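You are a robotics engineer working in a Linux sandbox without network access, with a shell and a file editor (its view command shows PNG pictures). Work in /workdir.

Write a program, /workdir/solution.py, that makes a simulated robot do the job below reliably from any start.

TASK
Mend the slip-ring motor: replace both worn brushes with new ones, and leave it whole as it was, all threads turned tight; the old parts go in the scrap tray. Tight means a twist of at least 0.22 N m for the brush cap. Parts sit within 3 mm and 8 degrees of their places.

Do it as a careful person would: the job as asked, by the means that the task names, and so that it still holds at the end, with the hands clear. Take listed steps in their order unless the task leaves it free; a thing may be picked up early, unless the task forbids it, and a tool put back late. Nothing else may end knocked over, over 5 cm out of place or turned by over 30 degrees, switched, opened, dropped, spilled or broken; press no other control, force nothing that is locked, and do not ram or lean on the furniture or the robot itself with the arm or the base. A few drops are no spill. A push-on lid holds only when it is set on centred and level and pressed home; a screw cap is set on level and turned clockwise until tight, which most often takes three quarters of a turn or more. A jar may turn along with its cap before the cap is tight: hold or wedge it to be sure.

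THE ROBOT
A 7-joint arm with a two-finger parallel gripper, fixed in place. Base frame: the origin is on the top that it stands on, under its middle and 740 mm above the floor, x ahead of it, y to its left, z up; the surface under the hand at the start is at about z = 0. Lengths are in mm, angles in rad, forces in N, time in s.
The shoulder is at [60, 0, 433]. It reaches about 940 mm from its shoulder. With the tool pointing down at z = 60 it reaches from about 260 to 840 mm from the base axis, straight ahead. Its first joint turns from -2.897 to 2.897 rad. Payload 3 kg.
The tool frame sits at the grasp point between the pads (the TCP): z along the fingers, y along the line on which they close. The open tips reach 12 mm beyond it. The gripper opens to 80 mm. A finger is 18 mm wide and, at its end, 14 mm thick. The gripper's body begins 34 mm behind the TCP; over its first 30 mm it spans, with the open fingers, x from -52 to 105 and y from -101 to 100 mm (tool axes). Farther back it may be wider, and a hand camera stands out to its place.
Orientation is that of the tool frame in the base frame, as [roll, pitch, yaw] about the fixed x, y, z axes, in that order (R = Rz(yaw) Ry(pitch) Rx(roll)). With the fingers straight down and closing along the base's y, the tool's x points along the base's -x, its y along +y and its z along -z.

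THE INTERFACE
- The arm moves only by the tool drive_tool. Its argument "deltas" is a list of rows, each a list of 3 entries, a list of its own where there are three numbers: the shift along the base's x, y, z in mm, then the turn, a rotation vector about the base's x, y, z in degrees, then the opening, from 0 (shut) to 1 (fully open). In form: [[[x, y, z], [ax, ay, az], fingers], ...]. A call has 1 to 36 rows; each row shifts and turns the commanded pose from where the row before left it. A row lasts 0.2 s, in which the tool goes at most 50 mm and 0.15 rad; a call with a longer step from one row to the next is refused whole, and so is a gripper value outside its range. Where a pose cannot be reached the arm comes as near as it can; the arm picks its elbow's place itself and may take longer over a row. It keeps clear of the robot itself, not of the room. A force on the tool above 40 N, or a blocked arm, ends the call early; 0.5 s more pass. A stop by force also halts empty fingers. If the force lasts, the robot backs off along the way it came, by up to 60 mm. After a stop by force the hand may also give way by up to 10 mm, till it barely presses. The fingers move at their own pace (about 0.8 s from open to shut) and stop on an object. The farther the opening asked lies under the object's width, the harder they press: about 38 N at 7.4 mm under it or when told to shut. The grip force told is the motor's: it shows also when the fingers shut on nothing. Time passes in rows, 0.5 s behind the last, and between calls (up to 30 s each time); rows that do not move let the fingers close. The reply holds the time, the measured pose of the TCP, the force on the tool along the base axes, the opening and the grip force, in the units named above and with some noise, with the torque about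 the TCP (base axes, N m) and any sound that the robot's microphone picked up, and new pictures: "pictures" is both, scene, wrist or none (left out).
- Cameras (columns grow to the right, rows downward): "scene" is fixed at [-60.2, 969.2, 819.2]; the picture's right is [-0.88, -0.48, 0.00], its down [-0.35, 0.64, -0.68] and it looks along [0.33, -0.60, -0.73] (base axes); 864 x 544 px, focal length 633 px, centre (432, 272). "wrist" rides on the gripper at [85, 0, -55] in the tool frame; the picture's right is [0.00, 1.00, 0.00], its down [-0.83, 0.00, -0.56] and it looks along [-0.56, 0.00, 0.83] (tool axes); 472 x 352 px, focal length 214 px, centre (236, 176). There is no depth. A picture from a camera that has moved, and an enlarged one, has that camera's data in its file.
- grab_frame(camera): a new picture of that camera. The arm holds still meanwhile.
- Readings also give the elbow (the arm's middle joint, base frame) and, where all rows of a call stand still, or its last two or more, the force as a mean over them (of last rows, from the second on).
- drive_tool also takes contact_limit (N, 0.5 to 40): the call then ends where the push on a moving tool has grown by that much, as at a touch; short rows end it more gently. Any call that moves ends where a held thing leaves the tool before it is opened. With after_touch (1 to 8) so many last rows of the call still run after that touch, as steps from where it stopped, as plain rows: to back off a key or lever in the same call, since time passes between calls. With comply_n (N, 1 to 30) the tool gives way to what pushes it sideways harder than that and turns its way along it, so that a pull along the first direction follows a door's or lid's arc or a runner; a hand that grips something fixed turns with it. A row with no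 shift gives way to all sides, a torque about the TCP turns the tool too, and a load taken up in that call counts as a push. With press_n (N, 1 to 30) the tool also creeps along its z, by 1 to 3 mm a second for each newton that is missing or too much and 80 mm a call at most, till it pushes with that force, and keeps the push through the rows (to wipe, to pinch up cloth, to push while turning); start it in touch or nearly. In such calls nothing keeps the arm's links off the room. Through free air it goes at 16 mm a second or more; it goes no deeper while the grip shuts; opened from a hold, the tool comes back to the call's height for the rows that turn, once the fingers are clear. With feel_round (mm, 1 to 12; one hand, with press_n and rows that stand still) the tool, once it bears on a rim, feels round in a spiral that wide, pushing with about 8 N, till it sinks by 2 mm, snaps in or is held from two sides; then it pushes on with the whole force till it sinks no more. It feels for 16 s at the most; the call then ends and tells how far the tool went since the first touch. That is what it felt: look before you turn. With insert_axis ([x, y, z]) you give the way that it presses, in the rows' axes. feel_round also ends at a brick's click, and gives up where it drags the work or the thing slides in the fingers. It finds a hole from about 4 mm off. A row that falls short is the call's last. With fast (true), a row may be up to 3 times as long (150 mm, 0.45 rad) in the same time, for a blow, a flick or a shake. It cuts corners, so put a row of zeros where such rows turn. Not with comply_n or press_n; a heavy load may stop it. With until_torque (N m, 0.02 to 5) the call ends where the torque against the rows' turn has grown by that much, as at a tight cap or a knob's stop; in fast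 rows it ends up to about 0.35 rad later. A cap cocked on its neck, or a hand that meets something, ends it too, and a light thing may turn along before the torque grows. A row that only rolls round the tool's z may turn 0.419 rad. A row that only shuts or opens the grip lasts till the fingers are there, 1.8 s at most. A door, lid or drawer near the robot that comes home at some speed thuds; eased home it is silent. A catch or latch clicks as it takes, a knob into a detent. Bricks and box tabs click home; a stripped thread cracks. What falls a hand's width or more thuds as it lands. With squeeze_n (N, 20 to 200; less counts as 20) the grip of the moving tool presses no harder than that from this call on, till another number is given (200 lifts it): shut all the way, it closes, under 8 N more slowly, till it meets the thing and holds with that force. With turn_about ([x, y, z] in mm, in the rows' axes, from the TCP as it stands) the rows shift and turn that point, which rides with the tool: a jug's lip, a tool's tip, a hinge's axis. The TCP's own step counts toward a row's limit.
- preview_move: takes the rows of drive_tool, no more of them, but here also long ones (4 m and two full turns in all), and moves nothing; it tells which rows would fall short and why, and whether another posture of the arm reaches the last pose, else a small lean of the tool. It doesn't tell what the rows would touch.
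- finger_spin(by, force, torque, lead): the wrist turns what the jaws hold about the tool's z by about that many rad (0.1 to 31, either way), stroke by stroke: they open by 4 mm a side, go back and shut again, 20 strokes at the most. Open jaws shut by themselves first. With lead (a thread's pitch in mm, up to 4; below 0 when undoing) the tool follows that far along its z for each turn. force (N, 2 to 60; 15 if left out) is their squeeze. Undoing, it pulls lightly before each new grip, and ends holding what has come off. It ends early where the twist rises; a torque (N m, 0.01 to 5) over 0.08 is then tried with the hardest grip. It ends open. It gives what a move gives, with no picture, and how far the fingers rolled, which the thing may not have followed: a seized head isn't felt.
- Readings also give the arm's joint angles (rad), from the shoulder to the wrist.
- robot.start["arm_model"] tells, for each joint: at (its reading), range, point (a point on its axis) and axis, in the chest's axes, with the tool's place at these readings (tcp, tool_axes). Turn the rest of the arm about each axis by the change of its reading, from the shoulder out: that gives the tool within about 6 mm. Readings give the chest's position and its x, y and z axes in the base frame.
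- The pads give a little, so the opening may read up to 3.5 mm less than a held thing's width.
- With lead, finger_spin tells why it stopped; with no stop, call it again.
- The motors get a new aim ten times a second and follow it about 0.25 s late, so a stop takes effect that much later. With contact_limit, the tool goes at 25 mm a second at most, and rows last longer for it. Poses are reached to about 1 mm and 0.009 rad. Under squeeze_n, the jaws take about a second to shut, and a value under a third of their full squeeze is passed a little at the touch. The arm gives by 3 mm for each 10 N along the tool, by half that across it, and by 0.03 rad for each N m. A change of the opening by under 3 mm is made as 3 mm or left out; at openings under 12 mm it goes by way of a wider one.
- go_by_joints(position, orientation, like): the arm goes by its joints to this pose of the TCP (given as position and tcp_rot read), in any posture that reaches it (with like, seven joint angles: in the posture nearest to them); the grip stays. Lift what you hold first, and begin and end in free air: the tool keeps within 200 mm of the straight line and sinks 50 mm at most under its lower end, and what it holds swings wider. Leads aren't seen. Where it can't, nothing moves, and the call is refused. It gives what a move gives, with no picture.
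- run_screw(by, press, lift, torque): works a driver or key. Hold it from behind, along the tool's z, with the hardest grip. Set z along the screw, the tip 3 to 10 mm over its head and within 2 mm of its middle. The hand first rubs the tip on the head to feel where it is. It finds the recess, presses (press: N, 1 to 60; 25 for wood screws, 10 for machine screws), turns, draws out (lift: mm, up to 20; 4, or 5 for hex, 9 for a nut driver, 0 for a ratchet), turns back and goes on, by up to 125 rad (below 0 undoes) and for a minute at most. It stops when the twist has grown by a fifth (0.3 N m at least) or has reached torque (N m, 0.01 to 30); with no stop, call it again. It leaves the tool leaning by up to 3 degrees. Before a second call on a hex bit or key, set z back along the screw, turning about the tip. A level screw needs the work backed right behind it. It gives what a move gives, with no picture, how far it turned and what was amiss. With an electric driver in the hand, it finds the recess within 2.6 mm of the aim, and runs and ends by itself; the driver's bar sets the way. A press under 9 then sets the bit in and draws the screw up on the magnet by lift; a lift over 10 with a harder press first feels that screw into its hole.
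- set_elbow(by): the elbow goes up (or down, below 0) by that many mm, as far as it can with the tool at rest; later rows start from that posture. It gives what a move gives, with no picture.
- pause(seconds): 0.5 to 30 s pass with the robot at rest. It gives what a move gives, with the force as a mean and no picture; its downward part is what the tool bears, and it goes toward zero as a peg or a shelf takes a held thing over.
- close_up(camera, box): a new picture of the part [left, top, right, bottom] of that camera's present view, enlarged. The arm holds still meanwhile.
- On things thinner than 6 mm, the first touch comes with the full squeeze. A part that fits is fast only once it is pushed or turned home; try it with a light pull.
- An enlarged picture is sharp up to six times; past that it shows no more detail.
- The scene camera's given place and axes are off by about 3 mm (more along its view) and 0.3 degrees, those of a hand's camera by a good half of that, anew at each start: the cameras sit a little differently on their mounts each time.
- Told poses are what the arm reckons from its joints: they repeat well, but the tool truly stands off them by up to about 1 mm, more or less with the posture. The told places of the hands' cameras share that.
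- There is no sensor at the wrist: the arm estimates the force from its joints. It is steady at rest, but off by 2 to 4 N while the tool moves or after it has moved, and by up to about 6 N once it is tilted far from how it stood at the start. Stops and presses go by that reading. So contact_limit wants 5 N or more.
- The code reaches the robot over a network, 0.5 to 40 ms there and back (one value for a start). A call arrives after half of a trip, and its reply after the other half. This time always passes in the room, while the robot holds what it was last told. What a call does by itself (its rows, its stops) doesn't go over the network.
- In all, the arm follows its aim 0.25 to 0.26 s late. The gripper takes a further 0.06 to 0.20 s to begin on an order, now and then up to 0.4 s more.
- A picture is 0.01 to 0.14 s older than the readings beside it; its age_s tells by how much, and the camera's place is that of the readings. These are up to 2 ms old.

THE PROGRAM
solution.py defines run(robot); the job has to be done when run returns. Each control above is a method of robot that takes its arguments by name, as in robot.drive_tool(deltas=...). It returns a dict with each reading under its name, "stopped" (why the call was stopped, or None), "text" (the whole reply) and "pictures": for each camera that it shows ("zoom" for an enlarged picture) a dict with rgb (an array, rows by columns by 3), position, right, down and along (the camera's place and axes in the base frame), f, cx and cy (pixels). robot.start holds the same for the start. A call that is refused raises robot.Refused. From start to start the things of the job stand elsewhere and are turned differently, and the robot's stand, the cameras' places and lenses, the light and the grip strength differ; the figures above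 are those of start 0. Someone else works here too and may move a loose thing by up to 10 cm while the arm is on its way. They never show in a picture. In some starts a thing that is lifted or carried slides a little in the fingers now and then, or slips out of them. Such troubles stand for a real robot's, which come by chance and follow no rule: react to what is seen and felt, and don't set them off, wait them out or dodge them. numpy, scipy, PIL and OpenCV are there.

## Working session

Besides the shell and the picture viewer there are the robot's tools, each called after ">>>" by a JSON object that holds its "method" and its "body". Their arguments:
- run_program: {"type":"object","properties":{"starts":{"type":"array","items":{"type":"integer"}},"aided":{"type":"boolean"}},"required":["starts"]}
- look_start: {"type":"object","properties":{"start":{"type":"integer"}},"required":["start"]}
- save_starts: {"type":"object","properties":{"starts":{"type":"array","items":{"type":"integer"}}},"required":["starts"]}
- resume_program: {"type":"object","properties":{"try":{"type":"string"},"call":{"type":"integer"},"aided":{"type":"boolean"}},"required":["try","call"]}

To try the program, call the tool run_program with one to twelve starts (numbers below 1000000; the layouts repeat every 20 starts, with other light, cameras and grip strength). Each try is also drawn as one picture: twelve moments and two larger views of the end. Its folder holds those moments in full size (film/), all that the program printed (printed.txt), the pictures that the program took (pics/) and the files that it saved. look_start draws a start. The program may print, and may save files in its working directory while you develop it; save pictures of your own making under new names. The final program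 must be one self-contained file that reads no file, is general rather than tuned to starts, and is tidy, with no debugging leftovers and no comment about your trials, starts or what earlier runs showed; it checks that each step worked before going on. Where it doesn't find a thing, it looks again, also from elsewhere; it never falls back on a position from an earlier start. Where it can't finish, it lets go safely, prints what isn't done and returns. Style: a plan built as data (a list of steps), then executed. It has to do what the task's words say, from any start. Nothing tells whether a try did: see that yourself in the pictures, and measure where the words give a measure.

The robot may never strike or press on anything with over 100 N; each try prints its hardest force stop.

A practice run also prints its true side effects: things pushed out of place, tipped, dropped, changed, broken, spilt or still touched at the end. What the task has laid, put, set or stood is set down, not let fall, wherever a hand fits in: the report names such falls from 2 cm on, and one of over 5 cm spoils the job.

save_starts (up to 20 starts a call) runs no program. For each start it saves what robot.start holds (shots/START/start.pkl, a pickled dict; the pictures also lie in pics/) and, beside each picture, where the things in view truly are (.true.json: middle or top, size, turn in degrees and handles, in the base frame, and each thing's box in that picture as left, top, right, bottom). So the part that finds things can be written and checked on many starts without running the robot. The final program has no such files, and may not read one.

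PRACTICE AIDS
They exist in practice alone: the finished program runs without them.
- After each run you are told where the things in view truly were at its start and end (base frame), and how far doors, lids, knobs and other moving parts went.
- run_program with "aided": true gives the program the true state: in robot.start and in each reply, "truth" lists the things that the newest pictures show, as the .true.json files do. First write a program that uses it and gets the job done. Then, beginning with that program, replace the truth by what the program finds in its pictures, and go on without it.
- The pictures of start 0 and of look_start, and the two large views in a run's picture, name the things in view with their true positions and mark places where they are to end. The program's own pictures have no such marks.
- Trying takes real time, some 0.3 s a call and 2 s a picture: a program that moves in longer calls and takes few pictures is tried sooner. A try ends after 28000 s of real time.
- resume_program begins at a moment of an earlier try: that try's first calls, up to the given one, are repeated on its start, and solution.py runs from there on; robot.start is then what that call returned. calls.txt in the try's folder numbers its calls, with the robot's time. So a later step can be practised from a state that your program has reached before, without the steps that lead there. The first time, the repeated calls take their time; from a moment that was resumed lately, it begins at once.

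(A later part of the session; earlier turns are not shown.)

```bash
cd /workdir; grep -v "look grab\|close_up" runs/040_start11/log.txt | sed 's/  */ /g' | awk '/^#11[0-9] /{p=1} p' | grep -v "hover/travel" | cut -c1-210 | head -130
```

```text
#110 257.7 fit_brush/fetch_new_brush/grip_standing_brush/pick/grip p[369.2 131.7 47.7] h-90.3 l[-0.12 -0.09] n3 e[-0.48 -0.09 0.05] F[-0.4, -0.8, -0.2] M0.22 g15.4/29.4 q[ 0.15 2.73 0.42 -0.21 -1.52] 
#111 260.4 fit_brush/draw_out/feel/shift p[369.2 131.5 79.2] h-90.3 l[-0.12 -0.09] n11 e[-0.48 -0.29 -0.45] F[0.2, -1.4, -1.9] M0.13 g15.4/29.5 q[ 0.12 2.79 0.44 -0.13 -1.51] 
#112 263.4 fit_brush/step_aside/travel p[224.4 270. 114.7] h-90.3 l[0.11 0.02] n11 e[-0.27 -0.34 -0.3 ] F[-0.2, -1.2, 0.1] M0.22 g0.0/23.5 q[ 0.09 2.89 0.46 -0.06 -0.89] stopped in row 11: the held thing left t
TROUBLE fit_brush/step_aside/travel ('the part slipped out of the fingers',)
#113 264.7 let_go/open p[224.4 270. 114.6] h-90.3 l[0. 0.02] n3 e[ 0. 0. -0.1] F[-0.2, -1.3, 0.1] M0.22 g14.1/0.0 q[ 0.09 2.89 0.46 -0.06 -0.89] 
#114 266.6 let_go/feel/shift p[224.4 269.8 134.8] h-90.2 l[0.11 0.02] n7 e[-0.01 -0.16 0.1 ] F[-0.4, -0.7, -1.4] M0.13 g14.1/0.0 q[-0.02 2.92 0.44 0.01 -0.86] 
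#115 269.3 let_go/feel/shift p[224.6 269.7 164.9] h-90.3 l[-0. -0.09] n11 e[ 0.19 -0.26 0.2 ] F[-0.5, 0.1, -0.8] M0.19 g14.1/0.1 q[-0.33 2.96 0.17 0.12 -0.66] 
 FIT holder_shape v26 q0.71 p[359.65 279.88 130.85] h89.7 moved[-0.06 0.15 0.85] [ 0. 0. -0.01] | new brush [360.0, 290.0, 125.0] yaw -90.0 tilt 0 0.1s
 MATCH brass v[27, 28, 29] s0.83 centre[224.29 272.24 21.27] axis[ 0.01 0.01 -1. ] | new brush [225.0, 272.0, 23.0] yaw -90.0 tilt 0 1.4s
 PLACE new brush q0.90 centre[224.73 271.8 22.98] axis[ 0. 0. -1.] | new brush [225.0, 272.0, 23.0] yaw -90.0 tilt 0
 FIT brush_shape v30 q0.89 p[224.43 271.53 46. ] h-90.4 moved[-0.29 -0.27 0.02] [0. 0. 0.76] | new brush [225.0, 272.0, 23.0] yaw -90.0 tilt 0 0.0s
TROUBLE fit_brush/fetch_new_brush/grip_standing_brush/pick/easiest ('the hand cannot get there',)
#129 295.0 fit_brush/fetch_new_brush/right_brush/lift_fallen_brush/pick/open p[224.2 297. 141.1] h-91.1 l[0. 0.02] n3 e[-0.71 0.14 0.08] F[0.5, -0.2, -1.9] M0.14 g23.9/0.1 q[ 0.56 2.8 -0.96 0.18 0.22] 
#130 298.8 fit_brush/fetch_new_brush/right_brush/lift_fallen_brush/pick/travel p[224.5 271.9 80.5] h178.6 l[0.21 0.11] n16 e[-0.23 0.1 0.52] F[-0.5, -1.3, -1.3] M0.2 g23.9/0.0 q[-0.28 2.78 -0.89 -0.17 1.77] 
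#131 299.9 fit_brush/fetch_new_brush/right_brush/lift_fallen_brush/pick p[224.8 272. 70.5] h178.6 l[0.21 0.11] n3 e[0.07 0.2 0.52] F[-1.0, -1.4, -0.6] M0.22 g23.9/0.1 q[-0.31 2.76 -0.86 -0.21 1.77] 
#132 302.2 fit_brush/fetch_new_brush/right_brush/lift_fallen_brush/pick/feel/shift p[224.2 271.7 45.3] h178.6 l[0.09 0.11] n9 e[-0.53 -0.1 -0.68] F[0.4, -1.1, -0.9] M0.23 g23.9/0.1 q[-0.35 2.72 -0.81 -0.29 1.76
#133 303.7 fit_brush/fetch_new_brush/right_brush/lift_fallen_brush/pick/grip p[224.2 271.8 45.4] h178.6 l[0.09 0.11] n3 e[-0.53 -0. -0.58] F[0.4, -1.2, -0.9] M0.23 g9.3/29.1 q[-0.35 2.72 -0.81 -0.29 1.76] 
#134 306.4 fit_brush/fetch_new_brush/right_brush/lift_fallen_brush/draw_out/feel/shift p[224.7 272.4 77.8] h178.7 l[0.09 0.11] n11 e[-0.03 0.6 -0.18] F[0.5, -0.8, -1.8] M0.19 g9.3/28.5 q[-0.28 2.78 -0.85 -0.18 
#135 309.0 fit_brush/fetch_new_brush/right_brush/put/set_down/travel p[300.9 209.1 214.5] h-166.2 l[0.05 0.19] n8 e[-0.09 0.38 -0.5 ] F[-1.1, -1.2, -1.1] M0.19 g19.2/0.0 q[0.41 2.97 0.22 0.34 0.32] heard: thud
CHAOS new brush [300.9 209.1 214.5]
TROUBLE fit_brush/fetch_new_brush/right_brush/put/set_down/travel ('the part slipped out of the fingers',)
#136 310.3 let_go/open p[300.9 209.2 214.4] h-166.2 l[0.05 0.19] n3 e[ 0. 0.1 -0.1] F[-1.1, -1.3, -1.1] M0.19 g33.2/0.0 q[0.41 2.97 0.22 0.34 0.32] 
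#137 312.2 let_go/feel/shift p[300.4 209. 235. ] h-166.2 l[0.05 0.19] n7 e[-0.57 -0.08 0.5 ] F[0.2, -0.3, -1.4] M0.11 g33.2/0.0 q[0.39 2.97 0.26 0.43 0.3 ] 
#138 314.9 let_go/feel/shift p[300.2 209.4 265. ] h-166.2 l[0.05 0.19] n11 e[-0.77 0.32 0.5 ] F[0.1, -2.0, -1.1] M0.16 g33.2/0.1 q[0.37 2.96 0.27 0.57 0.29] 
 FIT holder_shape v31 q0.73 p[359.83 279.81 130.84] h89.7 moved[ 0.18 -0.08 0.84] [ 0. 0. -0.01] | new brush [360.0, 290.0, 125.0] yaw -90.0 tilt 0 0.1s
 MATCH brass v[32, 33, 34] s0.84 centre[230.8 266.01 23.28] axis[-0.07 0.06 -1. ] | new brush [232.0, 265.0, 23.0] yaw -90.0 tilt 0 1.5s
 PLACE new brush q0.91 centre[231.89 265.26 23.18] axis[ 0. 0. -1.] | new brush [232.0, 265.0, 23.0] yaw -90.0 tilt 0
 FIT brush_shape v35 q0.88 p[231.57 265.18 46.19] h-90.3 moved[-0.33 -0.07 0.02] [0. 0. 0.39] | new brush [232.0, 265.0, 23.0] yaw -90.0 tilt 0 0.0s
TROUBLE fit_brush/fetch_new_brush/grip_standing_brush/pick/easiest ('the hand cannot get there',)
#149 338.5 fit_brush/fetch_new_brush/right_brush/lift_fallen_brush/pick/open p[231.6 289.7 141.5] h-90.5 l[-0. -0.21] n3 e[-0.42 -0.36 0.23] F[-0.3, -1.0, -0.6] M0.24 g23.2/0.0 q[ 0.63 2.79 -1.04 0.2 0.23] 
#150 339.7 fit_brush/fetch_new_brush/right_brush/lift_fallen_brush/pick/travel p[231.4 289.5 141. ] h-90.5 l[0. 0.03] F[-0.8, -1.1, -0.4] M0.15 g23.2/0.0 q[ 0.41 2.82 -0.83 0.13 0.08] 
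#151 343.4 fit_brush/fetch_new_brush/right_brush/lift_fallen_brush/pick/travel p[231.6 264.2 80.7] h179.2 l[0.32 0.11] n16 e[-0.29 -1.06 0.52] F[0.7, -0.6, -0.2] M0.11 g23.2/0.0 q[-0.18 2.84 -0.49 -0.19 1.4 ] 
#152 344.6 fit_brush/fetch_new_brush/right_brush/lift_fallen_brush/pick p[231.4 264.3 69.9] h179.2 l[0.32 0.11] n3 e[-0.49 -0.96 -0.28] F[-0.3, -0.5, -1.4] M0.24 g23.2/0.1 q[-0.19 2.82 -0.48 -0.22 1.4 ] 
#153 346.9 fit_brush/fetch_new_brush/right_brush/lift_fallen_brush/pick/feel/shift p[231.6 264.5 46.2] h179.2 l[0.32 0.11] n9 e[-0.29 -0.76 0.02] F[0.9, -1.8, -1.0] M0.17 g23.2/0.2 q[-0.2 2.78 -0.45 -0.28 1.39]
#154 348.2 fit_brush/fetch_new_brush/right_brush/lift_fallen_brush/pick/grip p[231.6 264.2 46.2] h179.2 l[ 0.03 -0.06] n3 e[-0.29 -1.06 0.02] F[0.0, -0.8, -0.6] M0.09 g9.1/28.8 q[-0.2 2.78 -0.44 -0.28 1.39] 
#155 350.9 fit_brush/fetch_new_brush/right_brush/lift_fallen_brush/draw_out/feel/shift p[231.6 264.5 77.7] h179.2 l[ 0.03 -0.06] n11 e[-0.29 -0.76 -0.48] F[0.3, -0.6, -0.5] M0.26 g9.1/28.9 q[-0.18 2.83 -0.46 -0
#156 356.1 fit_brush/fetch_new_brush/right_brush/put/set_down/travel p[530.9 18.5 75.3] h-121.0 l[-0.05 0.14] n23 e[ 0.52 -0.9 -0.77] F[0.1, -1.1, -1.8] M0.22 g9.1/28.9 q[-0.03 2.4 0.11 0.15 -1.07] 
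#157 359.2 fit_brush/fetch_new_brush/right_brush/put/set_down/feel/shift p[530.8 18.5 46.2] h-121.0 l[-0.05 0.14] n15 e[ 0.27 -0.63 12.36] F[0.8, -2.4, -1.1] M0.21 g9.1/29.2 q[-0.02 2.36 0.11 0.1 -1.07] stopped
#158 360.6 fit_brush/fetch_new_brush/right_brush/put/set_down/open p[530.8 18.5 46.1] h-121.0 l[-0.05 0.14] n3 e[ 0.27 -0.63 -0.1 ] F[0.7, -2.3, -0.9] M0.21 g18.2/0.1 q[-0.02 2.36 0.11 0.1 -1.07] 
#159 361.9 fit_brush/fetch_new_brush/right_brush/put/set_down/shift p[530.5 18.9 90.7] h-120.9 l[-0. 0.11] n4 e[-0.03 -0.23 -0.5 ] F[0.2, -0.5, -1.1] M0.22 g18.2/0.1 q[-0.04 2.42 0.09 0.18 -1.06] 
 MATCH brass v[36, 37, 38] s0.88 centre[530.02 19.22 25.99] axis[ 0.01 -0.02 -1. ] | new brush [530.0, 19.0, 23.0] yaw -31.0 tilt 0 1.4s
 PLACE new brush q0.89 centre[529.97 19.4 22.85] axis[ 0. 0. -1.] | new brush [530.0, 19.0, 23.0] yaw -31.0 tilt 0
 FIT brush_shape v39 q0.92 p[530.41 18.54 47.2 ] h-30.9 moved[ 0.44 -0.86 1.35] [0. 0. 1.84] | new brush [530.0, 19.0, 23.0] yaw -31.0 tilt 0 0.0s
#168 382.4 fit_brush/fetch_new_brush/grip_standing_brush/pick/open p[507.6 31.3 81.2] h-32.8 l[-0.24 0.02] n3 e[-0.94 -1.14 0.25] F[-1.1, -1.7, -0.5] M0.22 g31.2/0.2 q[ 0.01 2.48 -0.08 0.12 -2.44] 
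#169 383.7 fit_brush/fetch_new_brush/grip_standing_brush/pick/travel p[530. 17.3 81. ] h-31.0 l[0.13 0.39] n4 e[-0.41 -1.24 -0.2 ] F[-0.3, -0.1, -0.8] M0.22 g31.2/0.1 q[ 0.04 2.41 -0.1 0.17 -2.49] 
#170 384.6 fit_brush/fetch_new_brush/grip_standing_brush/pick p[530.1 17.4 71.4] h-31.1 l[0.07 0.29] n2 e[-0.31 -1.14 0.2 ] F[-0.7, -1.4, -1.2] M0.17 g31.2/0.1 q[ 0.03 2.4 -0.1 0.15 -2.49] 
#171 387.1 fit_brush/fetch_new_brush/grip_standing_brush/pick/feel/shift p[530.1 18.1 44.4] h-31.1 l[-0.01 -0.19] n10 e[-0.31 -0.44 0.2 ] F[-0.4, -1.1, 0.3] M0.2 g31.2/0.0 q[ 0.02 2.36 -0.12 0.09 -2.47] 
#172 388.6 fit_brush/fetch_new_brush/grip_standing_brush/pick/grip p[530.1 18.1 44.4] h-31.1 l[-0.01 -0.19] n3 e[-0.31 -0.44 0.2 ] F[-0.4, -1.3, 0.4] M0.21 g15.4/29.0 q[ 0.02 2.36 -0.12 0.09 -2.47] 
#173 391.4 fit_brush/draw_out/feel/shift p[529.9 17.7 76.1] h-31.1 l[-0.01 -0.19] n11 e[-0.51 -0.84 -0.1 ] F[-0.1, -1.2, -1.3] M0.14 g15.2/28.7 q[ 0.03 2.41 -0.12 0.14 -2.47] 
#174 395.3 fit_brush/step_aside/travel p[238. 258.4 215.4] h-87.7 l[ 0.13 -0.32] n23 e[ 13.22 -12.05 100.4 ] F[-0.1, -1.9, -1.4] M0.12 g0.0/21.4 q[ 0.63 2.99 0.37 0.35 -0.89] stopped in row 18: the held thing l
TROUBLE fit_brush/step_aside/travel ('the part slipped out of the fingers',)
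#175 396.6 let_go/open p[238. 258.5 215.2] h-87.5 l[ 0.24 -0.2 ] n3 e[ 0. 0.1 -0.2] F[-0.4, -2.0, -2.1] M0.19 g14.1/0.0 q[ 0.62 2.99 0.37 0.35 -0.89] 
#176 398.5 let_go/feel/shift p[237.8 258.3 235.4] h-87.5 l[ 0.24 -0.2 ] n7 e[-0.09 -0.06 0. ] F[0.3, -0.7, -1.5] M0.15 g14.1/0.1 q[ 0.59 2.99 0.41 0.45 -0.92] 
#177 401.1 let_go/feel/shift p[238. 258.2 265.4] h-87.5 l[ 0.24 -0.25] n10 e[ 0.11 -0.16 0. ] F[-0.3, -0.4, -1.6] M0.16 g14.1/0.1 q[ 0.55 2.98 0.42 0.59 -0.93] 
 FIT holder_shape v40 q0.74 p[359.77 279.72 130.98] h89.6 moved[-0.06 -0.09 0.98] [ 0. 0. -0.14] | new brush [360.0, 290.0, 125.0] yaw -90.0 tilt 0 0.1s
 MATCH brass v[41, 42, 43] s0.89 centre[248.5 228.4 9.51] axis[ 1. -0.02 0.08] | new brush [247.0, 227.0, 8.0] yaw -88.0 tilt 90 1.4s
 PLACE new brush q0.88 centre[246.81 226.85 8.34] axis[ 1. 0.02 -0. ] | new brush [247.0, 227.0, 8.0] yaw -88.0 tilt 90
#186 419.9 fit_brush/fetch_new_brush/right_brush/lift_fallen_brush/pick/open p[215.2 208.9 115.3] h0.3 l[-6.52 4.91] n3 e[ 0.07 -1. 0.21] F[-0.6, -0.5, -3.1] M0.23 g38.0/0.1 q[ 0.11 2.96 -0.6 0.09 -1.8 ] 
#187 422.1 fit_brush/fetch_new_brush/right_brush/lift_fallen_brush/pick/travel p[228.7 225.4 76.9] h-18.5 l[ 0.03 -0.01] n8 e[-0.11 -1.04 -0.1 ] F[0.0, -1.0, -0.9] M0.27 g38.0/0.0 q[-0.29 2.91 -0.5 -0.29 -1.48]
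#188 424.2 fit_brush/fetch_new_brush/right_brush/lift_fallen_brush/pick p[228.9 225.2 40.8] h-18.5 l[ 0.03 -0.01] n8 e[ 0.09 -1.24 0.46] F[-0.4, 0.1, -1.2] M0.22 g38.0/0.1 q[-0.28 2.84 -0.47 -0.39 -1.47] 
#189 426.7 fit_brush/fetch_new_brush/right_brush/lift_fallen_brush/pick/feel/shift p[228.6 225.6 13.4] h-18.5 l[ 0.03 -0.01] n10 e[-0.21 -0.84 0.06] F[0.9, -0.6, -0.1] M0.26 g38.0/0.0 q[-0.29 2.78 -0.48 -0.46 -
#190 428.2 fit_brush/fetch_new_brush/right_brush/lift_fallen_brush/pick/grip p[228.5 225.5 13.4] h-18.8 l[-0.02 0.01] n3 e[-0.31 -0.94 0.06] F[0.6, -0.8, 0.1] M0.24 g9.3/29.5 q[-0.29 2.78 -0.48 -0.46 -1.43] 
#191 430.9 fit_brush/fetch_new_brush/right_brush/lift_fallen_brush/draw_out/feel/shift p[229.2 225.4 45.4] h-18.8 l[-0.02 0.01] n11 e[ 0.39 -1.04 0.06] F[0.0, -0.7, -2.3] M0.2 g9.3/29.1 q[-0.3 2.85 -0.51 -0.38 
#192 435.4 fit_brush/fetch_new_brush/right_brush/put/set_down/travel p[513.7 27.6 42.9] h-50.1 l[-0.11 -0.05] n18 e[-0.14 -0.88 -0.17] F[-0.7, 0.0, -0.9] M0.22 g9.3/29.1 q[ 0.05 2.39 -0.42 0.08 -1.88] 
#193 438.1 fit_brush/fetch_new_brush/right_brush/put/set_down/feel/shift p[513.6 27.6 18.1] h-50.1 l[-0.11 -0.05] n15 e[-0.2 -0.62 17.08] F[-0.8, -0.2, 1.1] M0.22 g9.3/28.6 q[ 0.02 2.35 -0.43 0.04 -1.87] stoppe
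#194 439.4 fit_brush/fetch_new_brush/right_brush/put/set_down/open p[513.6 27.6 18. ] h-50.1 l[-0.11 -0.05] n3 e[-0.2 -0.62 -0.1 ] F[-0.8, -0.3, 1.0] M0.21 g18.4/0.0 q[ 0.02 2.35 -0.43 0.04 -1.87] 
#195 440.5 fit_brush/fetch_new_brush/right_brush/put/set_down/shift p[513.8 27.4 63.2] h-50.1 l[-0.11 -0.05] n3 e[ 0. -0.82 0.1 ] F[0.3, -1.5, -1.8] M0.14 g18.4/0.1 q[ 0.08 2.42 -0.42 0.11 -1.88] 
 MATCH brass v[44, 45, 46] s0.97 centre[525.21 13.9 7.6 ] axis[ 0.64 -0.77 -0.01] | new brush [525.0, 14.0, 8.0] yaw -140.0 tilt 90 1.4s
 PLACE new brush q0.77 centre[524.58 13.95 7.98] axis[ 0.64 -0.77 -0. ] | new brush [525.0, 14.0, 8.0] yaw -140.0 tilt 90
#202 454.4 fit_brush/fetch_new_brush/right_brush/lift_fallen_brush/pick/open p[545.3 19.6 115.4] h-179.7 l[ 0.03 -0.11] n3 e[0.2 0.02 0.31] F[-0.7, -0.5, 0.2] M0.24 g23.4/0.0 q[ 0.06 2.4 -0.11 0.25 0.12] 
#203 457.1 fit_brush/fetch_new_brush/right_brush/lift_fallen_brush/pick/travel p[535.8 0.3 76.7] h129.8 l[-0.02 0.03] n11 e[-0.29 0.19 -0.3 ] F[0.1, -0.3, -0.9] M0.27 g23.4/0.0 q[-0.06 2.39 0.2 0.17 0.73] 
#204 459.2 fit_brush/fetch_new_brush/right_brush/lift_fallen_brush/pick p[536.3 0.3 40. ] h129.8 l[-0.02 0.03] n8 e[0.21 0.19 0.02] F[-0.5, -0.7, -0.6] M0.25 g23.4/0.2 q[-0.03 2.33 0.21 0.11 0.72] 
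#205 461.5 fit_brush/fetch_new_brush/right_brush/lift_fallen_brush/pick/feel/shift p[535.8 0.1 13.1] h129.8 l[-0.02 0.03] n9 e[-0.29 -0.01 0.1 ] F[0.7, -0.9, -0.2] M0.16 g23.4/0.0 q[-0.02 2.29 0.21 0.07 0.71] 
#206 463.1 fit_brush/fetch_new_brush/right_brush/lift_fallen_brush/pick/grip p[535.8 0.1 13.2] h129.8 l[-0.02 0.03] n3 e[-0.29 -0.01 0.2 ] F[0.6, -1.0, -0.1] M0.17 g9.3/29.2 q[-0.02 2.29 0.21 0.07 0.71] 
#207 465.8 fit_brush/fetch_new_brush/right_brush/lift_fallen_brush/draw_out/feel/shift p[535.8 0.3 45.1] h129.8 l[-0.02 0.03] n11 e[-0.29 0.19 0.1 ] F[0.3, -2.1, -0.9] M0.21 g9.3/28.8 q[-0.04 2.34 0.21 0.12 0.7
#208 467.9 fit_brush/fetch_new_brush/right_brush/put/set_down/travel p[545.4 10.9 43.4] h149.8 l[-0.24 0. ] n8 e[0.08 0.02 0.28] F[0.4, -0.5, -0.8] M0.19 g9.3/29.3 q[-0.02 2.31 0.08 0.13 0.49] 
#209 471.0 fit_brush/fetch_new_brush/right_brush/put/set_down/feel/shift p[546. 10.9 13.2] h149.8 l[-0.24 0. ] n15 e[ 0.66 0.01 12. ] F[0.2, -2.2, 0.3] M0.28 g9.3/29.0 q[-0.02 2.26 0.08 0.09 0.49] stopped in ro
#210 472.3 fit_brush/fetch_new_brush/right_brush/put/set_down/open p[545.3 11.1 13.1] h149.8 l[-0.24 0. ] n3 e[-0.04 0.21 -0.1 ] F[0.6, -2.1, -1.4] M0.17 g18.4/0.1 q[-0.02 2.26 0.08 0.08 0.49] 
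#211 473.6 fit_brush/fetch_new_brush/right_brush/put/set_down/shift p[545.1 11.5 57.3] h149.8 l[-0.24 0. ] n4 e[-0.24 0.61 -0.9 ] F[-0.3, -0.3, -1.5] M0.23 g18.4/0.1 q[-0.03 2.33 0.08 0.15 0.49] 
 MATCH brass v[47, 48, 49] s0.95 centre[528.79 20.12 11.6 ] axis[ 0.83 -0.5 -0.26] | new brush [529.0, 20.0, 8.0] yaw -121.0 tilt 90 1.4s
 PLACE new brush q0.74 centre[528.62 20.52 7.87] axis[ 0.86 -0.51 -0. ] | new brush [529.0, 20.0, 8.0] yaw -121.0 tilt 90
#218 487.0 fit_brush/fetch_new_brush/right_brush/lift_fallen_brush/pick/open p[513.8 55.4 114.7] h-89.9 l[-0. 0.09] n3 e[ 0.48 -0. -0.18] F[-0.1, -1.3, -0.7] M0.17 g23.4/0.1 q[ 0.1 2.48 -0.21 0.21 -1.3 ] 
#219 490.0 fit_brush/fetch_new_brush/right_brush/lift_fallen_brush/pick/travel p[513.8 29.7 76.8] h-30.9 l[-0.12 0.2 ] n12 e[ 0.61 -0.09 -0.2 ] F[0.1, -0.6, -0.5] M0.15 g23.4/0.0 q[ 0.18 2.42 -0.61 0.18 -2.07] 
#220 492.1 fit_brush/fetch_new_brush/right_brush/lift_fallen_brush/pick p[514. 30. 40.4] h-30.8 l[-0.12 0.2 ] n8 e[0.81 0.21 0.53] F[1.1, -1.3, -0.7] M0.21 g23.4/0.1 q[ 0.1 2.36 -0.66 0.11 -2.03] 
#221 494.4 fit_brush/fetch_new_brush/right_brush/lift_fallen_brush/pick/feel/shift p[513.8 29.9 12.7] h-30.9 l[-0.12 0.2 ] n9 e[ 0.61 0.11 -0.3 ] F[-0.7, -0.6, -1.0] M0.23 g23.4/0.0 q[ 0.06 2.31 -0.67 0.07 -2. 
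#222 495.9 fit_brush/fetch_new_brush/right_brush/lift_fallen_brush/pick/grip p[513.8 29.8 12.9] h-30.9 l[ 0.15 -0.15] n3 e[ 0.61 0.01 -0.1 ] F[-0.8, -0.5, -0.9] M0.25 g9.3/29.1 q[ 0.05 2.31 -0.68 0.05 -2. ] 
#223 498.6 fit_brush/fetch_new_brush/right_brush/lift_fallen_brush/draw_out/feel/shift p[513.5 29.8 45.1] h-30.9 l[ 0.15 -0.15] n11 e[0.31 0.01 0.1 ] F[-1.3, -1.5, -1.5] M0.22 g9.3/29.0 q[ 0.11 2.37 -0.67 0.11 
#224 505.5 fit_brush/fetch_new_brush/right_brush/put/set_down/travel p[536.8 6.4 214.8] h130.3 l[-0.02 0.02] n36 e[-1.63 1.79 85.87] F[0.5, -0.7, -1.6] M0.19 g0.0/20.6 q[ 0.06 2.48 -0.02 0.47 0.9 ] stopped in r
TROUBLE fit_brush/fetch_new_brush/right_brush/put/set_down/travel ('the part slipped out of the fingers',)
#225 506.8 let_go/open p[536.8 6.5 214.8] h130.3 l[-0.02 0.02] n3 e[0. 0.1 0. ] F[0.5, -0.8, -1.6] M0.18 g14.1/0.0 q[ 0.06 2.48 -0.02 0.47 0.9 ] 
#226 508.7 let_go/feel/shift p[536.7 6.4 235. ] h130.3 l[ 0.06 -0.07] n7 e[-0.11 -0.01 0.2 ] F[-0.4, -0.5, -1.8] M0.31 g14.1/0.0 q[ 0.07 2.48 -0.02 0.52 0.89] 
#227 511.4 let_go/feel/shift p[536.6 6.5 265. ] h130.3 l[-0.02 0.02] n11 e[-0.21 0.09 0.2 ] F[0.4, -1.6, -2.2] M0.21 g14.1/0.0 q[ 0.07 2.48 -0.01 0.6 0.89] 
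 FIT holder_shape v50 q0.75 p[359.67 280.04 130.95] h89.8 moved[-0.11 0.32 0.95] [0. 0. 0.18] | new brush [360.0, 290.0, 125.0] yaw -90.0 tilt 0 0.1s
 MATCH brass v[51, 52, 53] s0.93 centre[514.62 40.94 7.79] axis[ 0.52 -0.86 0. ] | new brush [514.0, 42.0, 8.0] yaw 31.0 tilt 90 1.3s
 PLACE new brush q0.82 centre[513.69 41.87 7.69] axis[ 0.52 -0.86 -0. ] | new brush [514.0, 42.0, 8.0] yaw 31.0 tilt 90
#236 531.4 fit_brush/fetch_new_brush/right_brush/lift_fallen_brush/pick/open p[503.8 28.1 114.9] h120.0 l[-0.12 -0.03] n3 e[-0.35 -0.21 -0.04] F[0.4, 0.0, -0.7] M0.15 g23.9/0.1 q[-0.05 2.53 0.12 0.18 1.02] 
#237 532.9 fit_brush/fetch_new_brush/right_brush/lift_fallen_brush/pick/travel p[522.7 25.9 76.8] h121.0 l[-0.08 -0.09] n5 e[-0.28 -0.55 -0.2 ] F[0.5, -0.6, -0.3] M0.21 g23.9/0.1 q[-0.04 2.43 0.12 0.14 0.99] 
#238 535.0 fit_brush/fetch_new_brush/right_brush/lift_fallen_brush/pick p[522.9 26. 39.2] h121.0 l[-0.08 -0.09] n8 e[-0.08 -0.45 -0.49] F[-1.0, 0.1, -0.4] M0.34 g23.9/0.1 q[-0.02 2.37 0.13 0.07 0.99] 
#239 537.3 fit_brush/fetch_new_brush/right_brush/lift_fallen_brush/pick/feel/shift p[523.2 26.1 12.5] h121.0 l[-0.08 -0.09] n9 e[ 0.22 -0.35 -0.5 ] F[-1.4, -0.8, -0.8] M0.28 g23.9/0.0 q[-0.01 2.33 0.13 0.04 0.9
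#240 538.8 fit_brush/fetch_new_brush/right_brush/lift_fallen_brush/pick/grip p[523.3 26.1 12.6] h121.0 l[-0.08 -0.09] n3 e[ 0.32 -0.35 -0.4 ] F[-1.2, -0.7, -0.6] M0.28 g9.3/28.9 q[-0.01 2.33 0.13 0.04 0.98] 
#241 541.6 fit_brush/fetch_new_brush/right_brush/lift_fallen_brush/draw_out/feel/shift p[523.4 26.2 44.4] h121.0 l[-0.08 -0.09] n11 e[ 0.42 -0.25 -0.6 ] F[0.1, 0.2, -1.9] M0.2 g9.3/29.3 q[-0.02 2.38 0.14 0.08 0
#242 543.9 fit_brush/fetch_new_brush/right_brush/put/set_down/travel p[545.8 10.6 42. ] h149.9 l[-0.02 0.14] n9 e[-0.16 -0.2 -0.83] F[-0.4, -0.8, -3.1] M0.28 g9.3/28.8 q[ 0.01 2.31 -0.06 0.13 0.59] 
#243 547.0 fit_brush/fetch_new_brush/right_brush/put/set_down/feel/shift p[546.5 10.6 12.6] h149.9 l[-0.02 0.14] n15 e[ 0.59 -0.14 12.02] F[-0.4, -1.2, 2.0] M0.18 g9.3/28.8 q[ 0.01 2.26 -0.05 0.09 0.59] stopped
#244 548.4 fit_brush/fetch_new_brush/right_brush/put/set_down/open p[545.6 10.2 12.4] h149.9 l[-0.02 0.14] n3 e[-0.31 -0.54 -0.2 ] F[0.7, -0.3, -0.4] M0.21 g18.4/0.1 q[ 0.01 2.26 -0.05 0.09 0.59] 
#245 549.7 fit_brush/fetch_new_brush/right_brush/put/set_down/shift p[545.5 10.6 57.1] h149.9 l[-0.02 0.14] n4 e[-0.41 -0.14 -0.5 ] F[-0.9, -0.4, -1.4] M0.28 g18.4/0.0 q[ 0.01 2.33 -0.05 0.15 0.58] 
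 MATCH brass v[54, 55, 56] s0.94 centre[530.28 19.86 11.39] axis[ 0.84 -0.47 -0.25] | new brush [530.0, 19.0, 8.0] yaw 60.0 tilt 90 1.3s
 PLACE new brush q0.85 centre[529.9 19.57 8.31] axis[ 0.87 -0.5 -0. ] | new brush [530.0, 19.0, 8.0] yaw 60.0 tilt 90
#252 562.8 fit_brush/fetch_new_brush/right_brush/lift_fallen_brush/pick/open p[515.8 53.1 114.9] h-89.8 l[0.23 0.09] n3 e[ 0.48 -0.48 -0.07] F[0.0, -1.2, -1.2] M0.26 g23.4/0.2 q[ 0.16 2.48 -0.31 0.22 -1.23] 
#253 565.7 fit_brush/fetch_new_brush/right_brush/lift_fallen_brush/pick/travel p[514.5 28.7 76.2] h-30.0 l[-0.09 -0.08] n12 e[ 0.17 0.1 -0.8 ] F[-0.3, -0.6, -0.5] M0.22 g23.4/0.1 q[ 0.23 2.4 -0.72 0.19 -2.01] 
#254 567.8 fit_brush/fetch_new_brush/right_brush/lift_fallen_brush/pick p[514.5 28.8 40. ] h-30.1 l[-0.09 -0.08] n8 e[ 0.17 0.2 -0.31] F[-0.5, -1.3, -0.2] M0.28 g23.4/0.1 q[ 0.14 2.35 -0.77 0.13 -1.96] 
#255 570.4 fit_brush/fetch_new_brush/right_brush/lift_fallen_brush/pick/feel/shift p[515.1 28.9 13. ] h-30.1 l[-0.09 -0.08] n10 e[ 0.77 0.3 -0.31] F[-0.1, -1.4, -0.3] M0.14 g23.4/0.0 q[ 0.09 2.29 -0.8 0.09 -1.9
#256 571.9 fit_brush/fetch_new_brush/right_brush/lift_fallen_brush/pick/grip p[515.1 29. 13.1] h-30.0 l[-0.09 -0.08] n3 e[ 0.77 0.4 -0.21] F[-0.1, -1.4, -0.1] M0.15 g9.3/29.6 q[ 0.09 2.29 -0.8 0.09 -1.93] 
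#257 574.6 fit_brush/fetch_new_brush/right_brush/lift_fallen_brush/draw_out/feel/shift p[514.3 28.8 44.9] h-30.1 l[-0.03 0.02] n11 e[-0.03 0.2 -0.41] F[-0.2, -0.1, -2.0] M0.14 g9.3/28.5 q[ 0.15 2.35 -0.77 0.14 
#258 582.4 fit_brush/fetch_new_brush/right_brush/put/set_down/travel p[539.6 4.5 128.3] h120.4 l[-0.02 0.03] n36 e[ 1.42 -0.05 -0.59] F[0.1, -0.8, -2.2] M0.24 g9.3/29.8 q[ 0.09 2.43 -0.14 0.27 1.15] 
#259 583.7 fit_brush/fetch_new_brush/right_brush/put/set_down/travel p[539.2 4.4 42.5] h120.4 l[-0.02 0.03] n4 e[ 1.02 -0.15 -0.28] F[-0.8, -0.3, -1.3] M0.26 g9.3/29.2 q[ 0.03 2.33 -0.15 0.12 1.17] 
#260 586.7 fit_brush/fetch_new_brush/right_brush/put/set_down/feel/shift p[539.4 4.2 14.8] h120.4 l[0.23 0.17] n15 e[ 0.91 -0.3 14.11] F[-0.2, -1.2, -1.2] M0.18 g9.3/29.3 q[ 0.02 2.28 -0.15 0.08 1.16] stopped i
#261 588.0 fit_brush/fetch_new_brush/right_brush/put/set_down/open p[539.2 4.3 15.3] h120.0 l[-0.02 0.03] n3 e[ 0.71 -0.2 0.5 ] F[0.1, -1.6, -1.4] M0.13 g18.4/0.0 q[ 0.02 2.29 -0.14 0.07 1.17] 
#262 589.3 fit_brush/fetch_new_brush/right_brush/put/set_down/shift p[538.9 4.5 60.2] h120.1 l[ 0.01 -0.02] n4 e[ 0.41 -0. 0.4 ] F[-0.6, -1.4, -1.1] M0.27 g18.4/0.0 q[ 0.03 2.36 -0.13 0.14 1.16] 
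 MATCH brass v[57, 58, 59] s0.98 centre[530.88 20.48 7.23] axis[-0.5 0.86 0.05] | new brush [530.0, 20.0, 8.0] yaw -150.0 tilt 90 1.3s
 PLACE new brush q0.81 centre[530.2 20.06 7.99] axis[-0.5 0.86 -0. ] | new brush [530.0, 20.0, 8.0] yaw -150.0 tilt 90
 FIT cap_shape v60 q0.86 p[159.48 350.92 31.55] h0.0 moved[ 0.22 -0.07 -1.45] [0. 0. 0.] | brush cap [160.0, 351.0, 17.0] yaw -60.0 tilt 0 0.0s
#271 607.3 fit_brush/fetch_new_brush/right_brush/pick/open p[132.3 399.1 77.6] h-60.0 l[-0. 0.24] n3 e[ 0.41 0.34 -0.25] F[-0.2, -0.8, -1.4] M0.28 g31.4/0.1 q[ 0.33 2.5 -1.11 0.2 0.13] 
#272 615.1 fit_brush/fetch_new_brush/right_brush/pick/travel p[547.8 -7.3 134.6] h120.3 l[32.87 19.27] n36 e[1.11 0.92 0.6 ] F[0.4, 0.8, -0.1] M0.43 g31.4/0.0 q[0.2 2.08 0.46 0.98 0.51] 
#273 616.2 fit_brush/fetch_new_brush/right_brush/pick/travel p[547.1 -7.1 79.8] h120.3 l[32.87 19.27] n3 e[ 0.41 1.12 -0.2 ] F[1.7, -0.1, 0.4] M0.33 g31.4/0.1 q[0.2 2.03 0.46 0.9 0.48] 
#274 618.7 fit_brush/fetch_new_brush/right_brush/pick p[547.2 -6.9 35. ] h120.3 l[32.87 19.27] n10 e[0.51 1.32 0.15] F[1.2, -0.2, 0.3] M0.32 g31.4/0.1 q[0.19 1.97 0.46 0.85 0.45] 
#275 620.9 fit_brush/fetch_new_brush/right_brush/pick/feel/shift p[539.8 6.1 16.3] h120.3 l[32.87 19.27] n8 e[0.53 1.59 0.3 ] F[1.0, -0.7, 0.4] M0.3 g31.4/0.0 q[0.2 1.97 0.48 0.8 0.44] 
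#276 622.6 fit_brush/fetch_new_brush/right_brush/pick/grip p[539.8 6.1 16.2] h120.3 l[32.87 19.27] n3 e[0.53 1.59 0.2 ] F[1.0, -0.8, 0.5] M0.29 g9.3/28.5 q[0.2 1.97 0.48 0.8 0.44] 
#277 625.3 fit_brush/fetch_new_brush/right_brush/draw_out/feel/shift p[540.1 6.1 48.1] h120.3 l[32.84 19.09] n11 e[0.83 1.59 0.1 ] F[0.8, -0.6, -1.0] M0.29 g9.3/29.1 q[0.2 2.02 0.48 0.83 0.46] 
#278 629.2 fit_brush/fetch_new_brush/right_brush/put/set_down/travel p[467.4 72.9 214.2] h-177.1 l[16.82 15.49] n36 e[ 146.54 -136.84 -0.8 ] F[-0.4, -0.7, -1.0] M0.23 g0.0/20.5 q[ 0.38 2.51 0.37 0.78 -0.27] sto
TROUBLE fit_brush/fetch_new_brush/right_brush/put/set_down/travel ('the part slipped out of the fingers',)
```

```bash
cd /workdir; grep -v "look grab\|close_up" runs/040_start2/log.txt | sed 's/  */ /g' | awk '/^#27[0-9] /{p=1} p' | cut -c1-250 | head -40
```

```text
#270 585.6 fit_brush/fetch_new_brush/grip_standing_brush/pick p[263.9 276.9 103.2] h-150.3 l[0.08 0.05] n2 e[-0.15 0.14 -0. ] F[-1.1, 0.1, 0.2] M0.28 g31.3/0.1 q[-0.03 2.81 -0.37 -0.04 0.69] 
#271 588.1 fit_brush/fetch_new_brush/grip_standing_brush/pick/feel/shift p[264.3 277.1 76.4] h-150.3 l[0.08 0.05] n10 e[0.25 0.34 0.2 ] F[-0.4, 0.9, 0.0] M0.08 g31.3/0.0 q[-0.08 2.77 -0.36 -0.12 0.7 ] 
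#272 589.5 fit_brush/fetch_new_brush/grip_standing_brush/pick/grip p[264.3 277.1 76.3] h-150.3 l[0.08 0.05] n3 e[0.25 0.34 0.1 ] F[-0.5, 0.8, 0.0] M0.08 g15.4/37.8 q[-0.08 2.77 -0.36 -0.12 0.7 ] 
#273 592.2 fit_brush/draw_out/feel/shift p[264.3 277. 107.9] h-150.3 l[0.02 0.14] n11 e[ 0.25 0.24 -0.3 ] F[-0.6, -0.1, -0.2] M0.05 g15.4/37.9 q[-0.02 2.81 -0.36 -0.02 0.69] 
#274 594.9 fit_brush/step_aside/travel p[225.1 269.7 115.2] h-90.2 l[-0.23 0.09] n11 e[0.29 0.04 0.2 ] F[-0.5, 0.4, -0.4] M-0.1 g15.4/38.0 q[-0.06 2.85 -0.82 -0.02 0.08] 
#275 597.3 fit_brush/see_held_brush/step_aside/travel p[250.2 339.8 198.8] h-89.8 l[0.11 0.03] n8 e[ 0.37 0.14 -0.2 ] F[-0.6, -1.2, -0.5] M-0.01 g15.4/37.9 q[ 0.64 2.76 -0.14 0.33 -0.42] 
 FIT brush_shape v61 q0.97 p[250.34 339.41 201.49] h-89.6 moved[-0.03 0. -0.21] [ 0.53 0. -0. ] in tool [ 0.39 -0.14 -2.69] [ 0.09 -0.53 -0.18] | new brush [250.0, 340.0, 178.0] yaw 90.0 tilt 0 0.0s
#277 598.2 fit_brush/insert_brush/travel p[250.2 339.9 198.9] h-89.8 l[0.11 0.03] F[-0.7, -1.2, -0.5] M0.0 g15.4/37.8 q[ 0.64 2.76 -0.14 0.33 -0.42] 
#278 598.9 fit_brush/insert_brush/travel/swing_over p[249.4 339.9 215.1] h-89.8 l[0.11 0.03] n1 e[-0.54 0.2 0.1 ] F[0.1, 0.0, -1.3] M-0.11 g15.4/38.5 q[ 0.68 2.77 0. 0.37 -0.51] 
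#279 600.7 fit_brush/insert_brush/travel/swing_over/take_posture p[249.5 339.8 215.2] h-89.8 l[0.11 0.03] F[0.2, 0.1, -1.2] M-0.1 g15.4/38.1 q[ 0.68 2.77 0. 0.37 -0.51] 
#280 602.6 fit_brush/insert_brush/travel p[359.7 369.4 198.6] h-90.3 l[0. 0.09] n7 e[ 0.03 -0.61 -0.13] F[-0.4, -0.1, 0.0] M-0.1 g15.4/38.2 q[ 0.5 2.47 -0.3 0.45 -0.46] 
 FIT holder_shape v62 q0.65 p[360.1 379.54 130.63] h89.7 moved[ 0.25 -0.09 0. ] [ 0. 0. -0.24] | new brush [360.0, 370.0, 178.0] yaw 90.0 tilt 0 0.0s
#282 603.6 fit_brush/insert_brush p[359.3 370. 187.2] h-90.3 l[0. 0.09] n2 e[-0.58 0.07 -0.53] F[0.3, 0.2, -0.8] M-0.06 g15.2/38.3 q[ 0.47 2.46 -0.34 0.43 -0.43] 
#283 604.4 fit_brush/insert_brush p[359.7 370.3 179.7] h-90.3 l[0. 0.09] n1 e[-0.18 0.37 -0.03] F[0.2, -0.2, -0.1] M-0.06 g15.1/37.8 q[ 0.46 2.46 -0.36 0.41 -0.41] 
#284 607.5 fit_brush/insert_brush/feel/shift p[359.8 369.8 147.3] h-90.3 l[0. 0.09] n13 e[-0.03 -0.24 5.58] F[0.4, -0.5, -0.3] M0.03 g15.2/38.1 q[ 0.38 2.44 -0.45 0.35 -0.35] stopped in row 13: the force on the tool passed its limit at 40 N (the read
TROUBLE fit_brush/insert_brush/feel/shift ('stopped in row 13: the force on the tool passed its limit at 40 N (the readings are from after the stop); the commanded pose is now the measured one',)
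#285 610.4 let_go/feel/shift p[360.3 370.2 181.9] h-90.3 l[0. 0.09] n12 e[ 0.5 0.4 -0.4] F[-1.0, 0.1, -1.5] M-0.17 g15.2/37.7 q[ 0.46 2.46 -0.36 0.41 -0.42] 
#286 614.0 let_go/put/set_down/travel p[149.9 500.4 73.2] h-60.1 l[ 0.05 -0.08] n15 e[ 0.27 0.17 -0.01] F[-0.3, 0.3, -0.5] M-0.17 g15.2/38.0 q[ 0.36 2.22 -0.77 0.33 -0.15] 
#287 617.0 let_go/put/set_down/feel/shift p[149.6 501. 45.5] h-60.1 l[ 0.05 -0.08] n15 e[-0.11 0.72 14.29] F[-0.1, 0.4, -0.2] M0.02 g15.2/38.1 q[ 0.3 2.18 -0.81 0.29 -0.11] stopped in row 12: the force on the tool changed by as much as was asked; the
#288 618.3 let_go/put/set_down/open p[149.7 500.5 45.4] h-60.1 l[ 0.05 -0.08] n3 e[-0.01 0.22 -0.1 ] F[-0.3, 0.3, -0.8] M0.0 g26.2/0.1 q[ 0.3 2.18 -0.81 0.29 -0.11] 
#289 619.7 let_go/put/set_down/shift p[149.3 499.8 89.8] h-60.1 l[-0.01 0.02] n4 e[-0.41 -0.48 -0.7 ] F[-0.1, 0.9, 0.2] M-0.05 g26.2/0.1 q[ 0.39 2.25 -0.74 0.36 -0.17] 
#290 621.0 let_go/open p[149.4 499.8 89.7] h-60.1 l[-0.01 0.02] n3 e[-0.19 -0.34 -0.59] F[-0.2, 0.8, 0.3] M-0.05 g40.2/0.1 q[ 0.39 2.25 -0.74 0.36 -0.17] 
#291 622.9 let_go/feel/shift p[149.6 500.4 110.3] h-60.1 l[ 0.05 -0.08] n7 e[0.02 0.26 0.01] F[0.1, -0.4, -0.8] M0.12 g40.2/0.1 q[ 0.44 2.27 -0.7 0.39 -0.2 ] 
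#292 625.6 let_go/feel/shift p[149.3 500.5 140.1] h-60.1 l[-0.01 0.02] n11 e[-0.28 0.36 -0.19] F[0.1, 0.6, -2.4] M-0.38 g40.2/0.1 q[ 0.51 2.31 -0.64 0.43 -0.25] 
#293 628.4 fit_brush/see_slots/hover/travel p[360. 440.4 184.7] h-89.8 l[-0.11 0.09] n11 e[ 0.14 0.77 -0.3 ] F[-0.9, 0.3, -0.3] M0.02 g40.2/0.0 q[ 0.46 2.26 -0.39 0.52 -0.33] 
 FIT holder_shape v63 q0.73 p[359.89 379.62 130.84] h89.8 moved[ 0.05 -0. 0.84] [ 0. 0. -0.15] | new brush [360.0, 390.0, 125.0] yaw -90.0 tilt 0 0.0s
#295 631.2 fit_brush/fetch_new_brush/find/lookouts/hover/travel p[374.4 195.1 199.9] h-119.8 l[ 0.19 -0.01] n11 e[-0.1 0.12 -0.1 ] F[0.1, -0.2, -1.8] M0.05 g40.2/0.0 q[ 0.41 2.82 -0.01 0.3 -0.49] 
#297 634.9 fit_brush/fetch_new_brush/find/lookouts/hover/travel p[144.4 510. 200. ] h-60.2 l[0.14 0.11] n15 e[-0.6 0.56 0. ] F[0.1, -0.3, 0.4] M-0.02 g40.2/0.0 q[ 0.66 2.32 -0.48 0.54 -0.35] 
#299 635.9 fit_brush/fetch_new_brush/find/look_from_two_sides/hover/travel p[144.8 509.9 200.1] h-60.2 l[0.14 0.11] F[-0.5, -0.5, -0.5] M0.02 g40.2/0.1 q[ 0.53 2.33 -0.38 0.52 -0.42] 
#300 637.7 fit_brush/fetch_new_brush/find/look_from_two_sides/hover/travel p[136. 524.3 115.1] h-60.2 l[0.09 0.08] n6 e[0.37 0.1 0.1 ] F[0.4, -0.1, -0.4] M0.06 g40.2/0.1 q[ 0.35 2.22 -0.53 0.39 -0.29] 
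#302 643.1 fit_brush/fetch_new_brush/find/look_from_two_sides/hover/travel p[172.9 503.5 115. ] h180.0 l[-0.03 0. ] n24 e[-0.23 0.95 0. ] F[0.1, 1.4, -0.4] M0.05 g40.2/0.1 q[ 0.12 2.29 -0.2 0.32 1.49] 
 MATCH brass v[65, 66, 67] s0.89 centre[149.86 499.92 22.95] axis[ 0.01 0.03 -1. ] | new brush [150.0, 500.0, 23.0] yaw 120.0 tilt 0 1.2s
 PLACE new brush q0.91 centre[149.79 499.63 22.52] axis[ 0. 0. -1.] | new brush [150.0, 500.0, 23.0] yaw 120.0 tilt 0
#304 650.6 fit_brush/fetch_new_brush/see_standing_brush/hover/travel p[137.5 521.9 80.2] h-60.0 l[-0.05 -0.14] n25 e[ 0.19 0.61 -0.32] F[-2.1, -0.5, 0.8] M-0.15 g40.2/0.0 q[ 0.3 2.19 -0.6 0.34 -0.24] 
 FIT brush_shape v68 q0.87 p[150.25 499.46 46.76] h-59.9 moved[ 0.46 -0.17 1.24] [0. 0. 0.15] | new brush [150.0, 500.0, 23.0] yaw 120.0 tilt 0 0.0s
#306 652.0 fit_brush/fetch_new_brush/grip_standing_brush/pick/open p[137.5 521.9 80.3] h-60.0 l[-0.05 -0.14] n3 e[ 0.13 0.43 -0.12] F[-2.2, -0.5, 0.9] M-0.16 g31.2/0.1 q[ 0.3 2.19 -0.6 0.34 -0.24] 
#307 653.3 fit_brush/fetch_new_brush/grip_standing_brush/pick/travel p[150. 499.7 81. ] h-60.0 l[-0.05 -0.14] n4 e[-0.25 0.24 0.24] F[-0.6, -0.7, -0.7] M-0.22 g31.2/0.1 q[ 0.28 2.25 -0.62 0.3 -0.25] 
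#308 654.4 fit_brush/fetch_new_brush/grip_standing_brush/pick p[150.2 499.7 70.6] h-60.0 l[-0.05 -0.14] n3 e[-0.05 0.24 -0.16] F[-0.2, 1.0, -0.3] M-0.22 g31.2/0.0 q[ 0.26 2.24 -0.63 0.29 -0.24] 
#309 657.0 fit_brush/fetch_new_brush/grip_standing_brush/pick/feel/shift p[149.5 499.5 43.7] h-60.0 l[-0.05 -0.14] n10 e[-0.75 0.04 -0.06] F[0.1, -0.5, -0.5] M-0.19 g31.2/0.0 q[ 0.21 2.2 -0.66 0.25 -0.21] 
#310 658.3 fit_brush/fetch_new_brush/grip_standing_brush/pick/grip p[149.5 499.5 43.7] h-60.0 l[-0.05 -0.14] n3 e[-0.75 0.04 -0.06] F[0.0, -0.5, -0.4] M-0.19 g15.4/38.0 q[ 0.22 2.2 -0.66 0.25 -0.21] 
```

```bash
cd /workdir; cat dev/t17.py | head -40; cat dev/ed.py; ls shots | head -30
```

```text
exec(open('/workdir/dev/t13.py').read().split("class Got")[0])
import time
class Got(Exception): pass
for sn,c,tilt,yaw in ((5,(310,274,23),0,-90),(39,(331,-214,24),22,-179),(0,(260,375,23),0,-90),(0,(264,380,24),22,-90),(0,(264,400,24),22,0),(9,(560,-18,23),0,45)):
    j,b=setup(sn); v=b.motor.R[:,1]
    R=turn(np.cross(v,Z)*np.radians(tilt))@hanging(np.radians(yaw)); br=Pose(np.array(c,float)-23*R[:,2],R)
    j.arm.open=lambda g:(_ for _ in ()).throw(Got())
    t=time.time()
    try: j.lift_fallen_brush(NEW_BRUSH,br)
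    except Got:
        g=b.failed_grasps[-1]; l,h=lean_and_heading(g); print(sn,b.motor.inverse()(br.p),b.motor.inverse()(g.p),np.degrees(h-b.motor.heading).round(),np.degrees(np.linalg.norm(l)).round(),b.check(g),f'{time.time()-t:.1f}s')
    except NoWay: print(sn,b.motor.inverse()(br.p),'no way')
def sub(f,*pairs):
    s=open(f).read()
    for a,b in pairs:
        assert a in s,(f,a); s=s.replace(a,b)
    open(f,'w').write(s)
def between(f,a,b,new):
    s=open(f).read(); i=s.index(a); j=s.index(b,i) if b else len(s); open(f,'w').write(s[:i]+new+s[j:])
P1,P2,P3,P4,P5=['/workdir/dev/'+n+'.py' for n in ('p1_head','p2_vision','p3_find','p4_arm','p5_job')]
P5,P6='/workdir/dev/p5_bench.py','/workdir/dev/p6_job.py'
0
1
10
11
12
13
14
15
16
17
18
19
2
20
21
22
23
24
25
26
27
28
29
3
30
31
32
33
34
35
```

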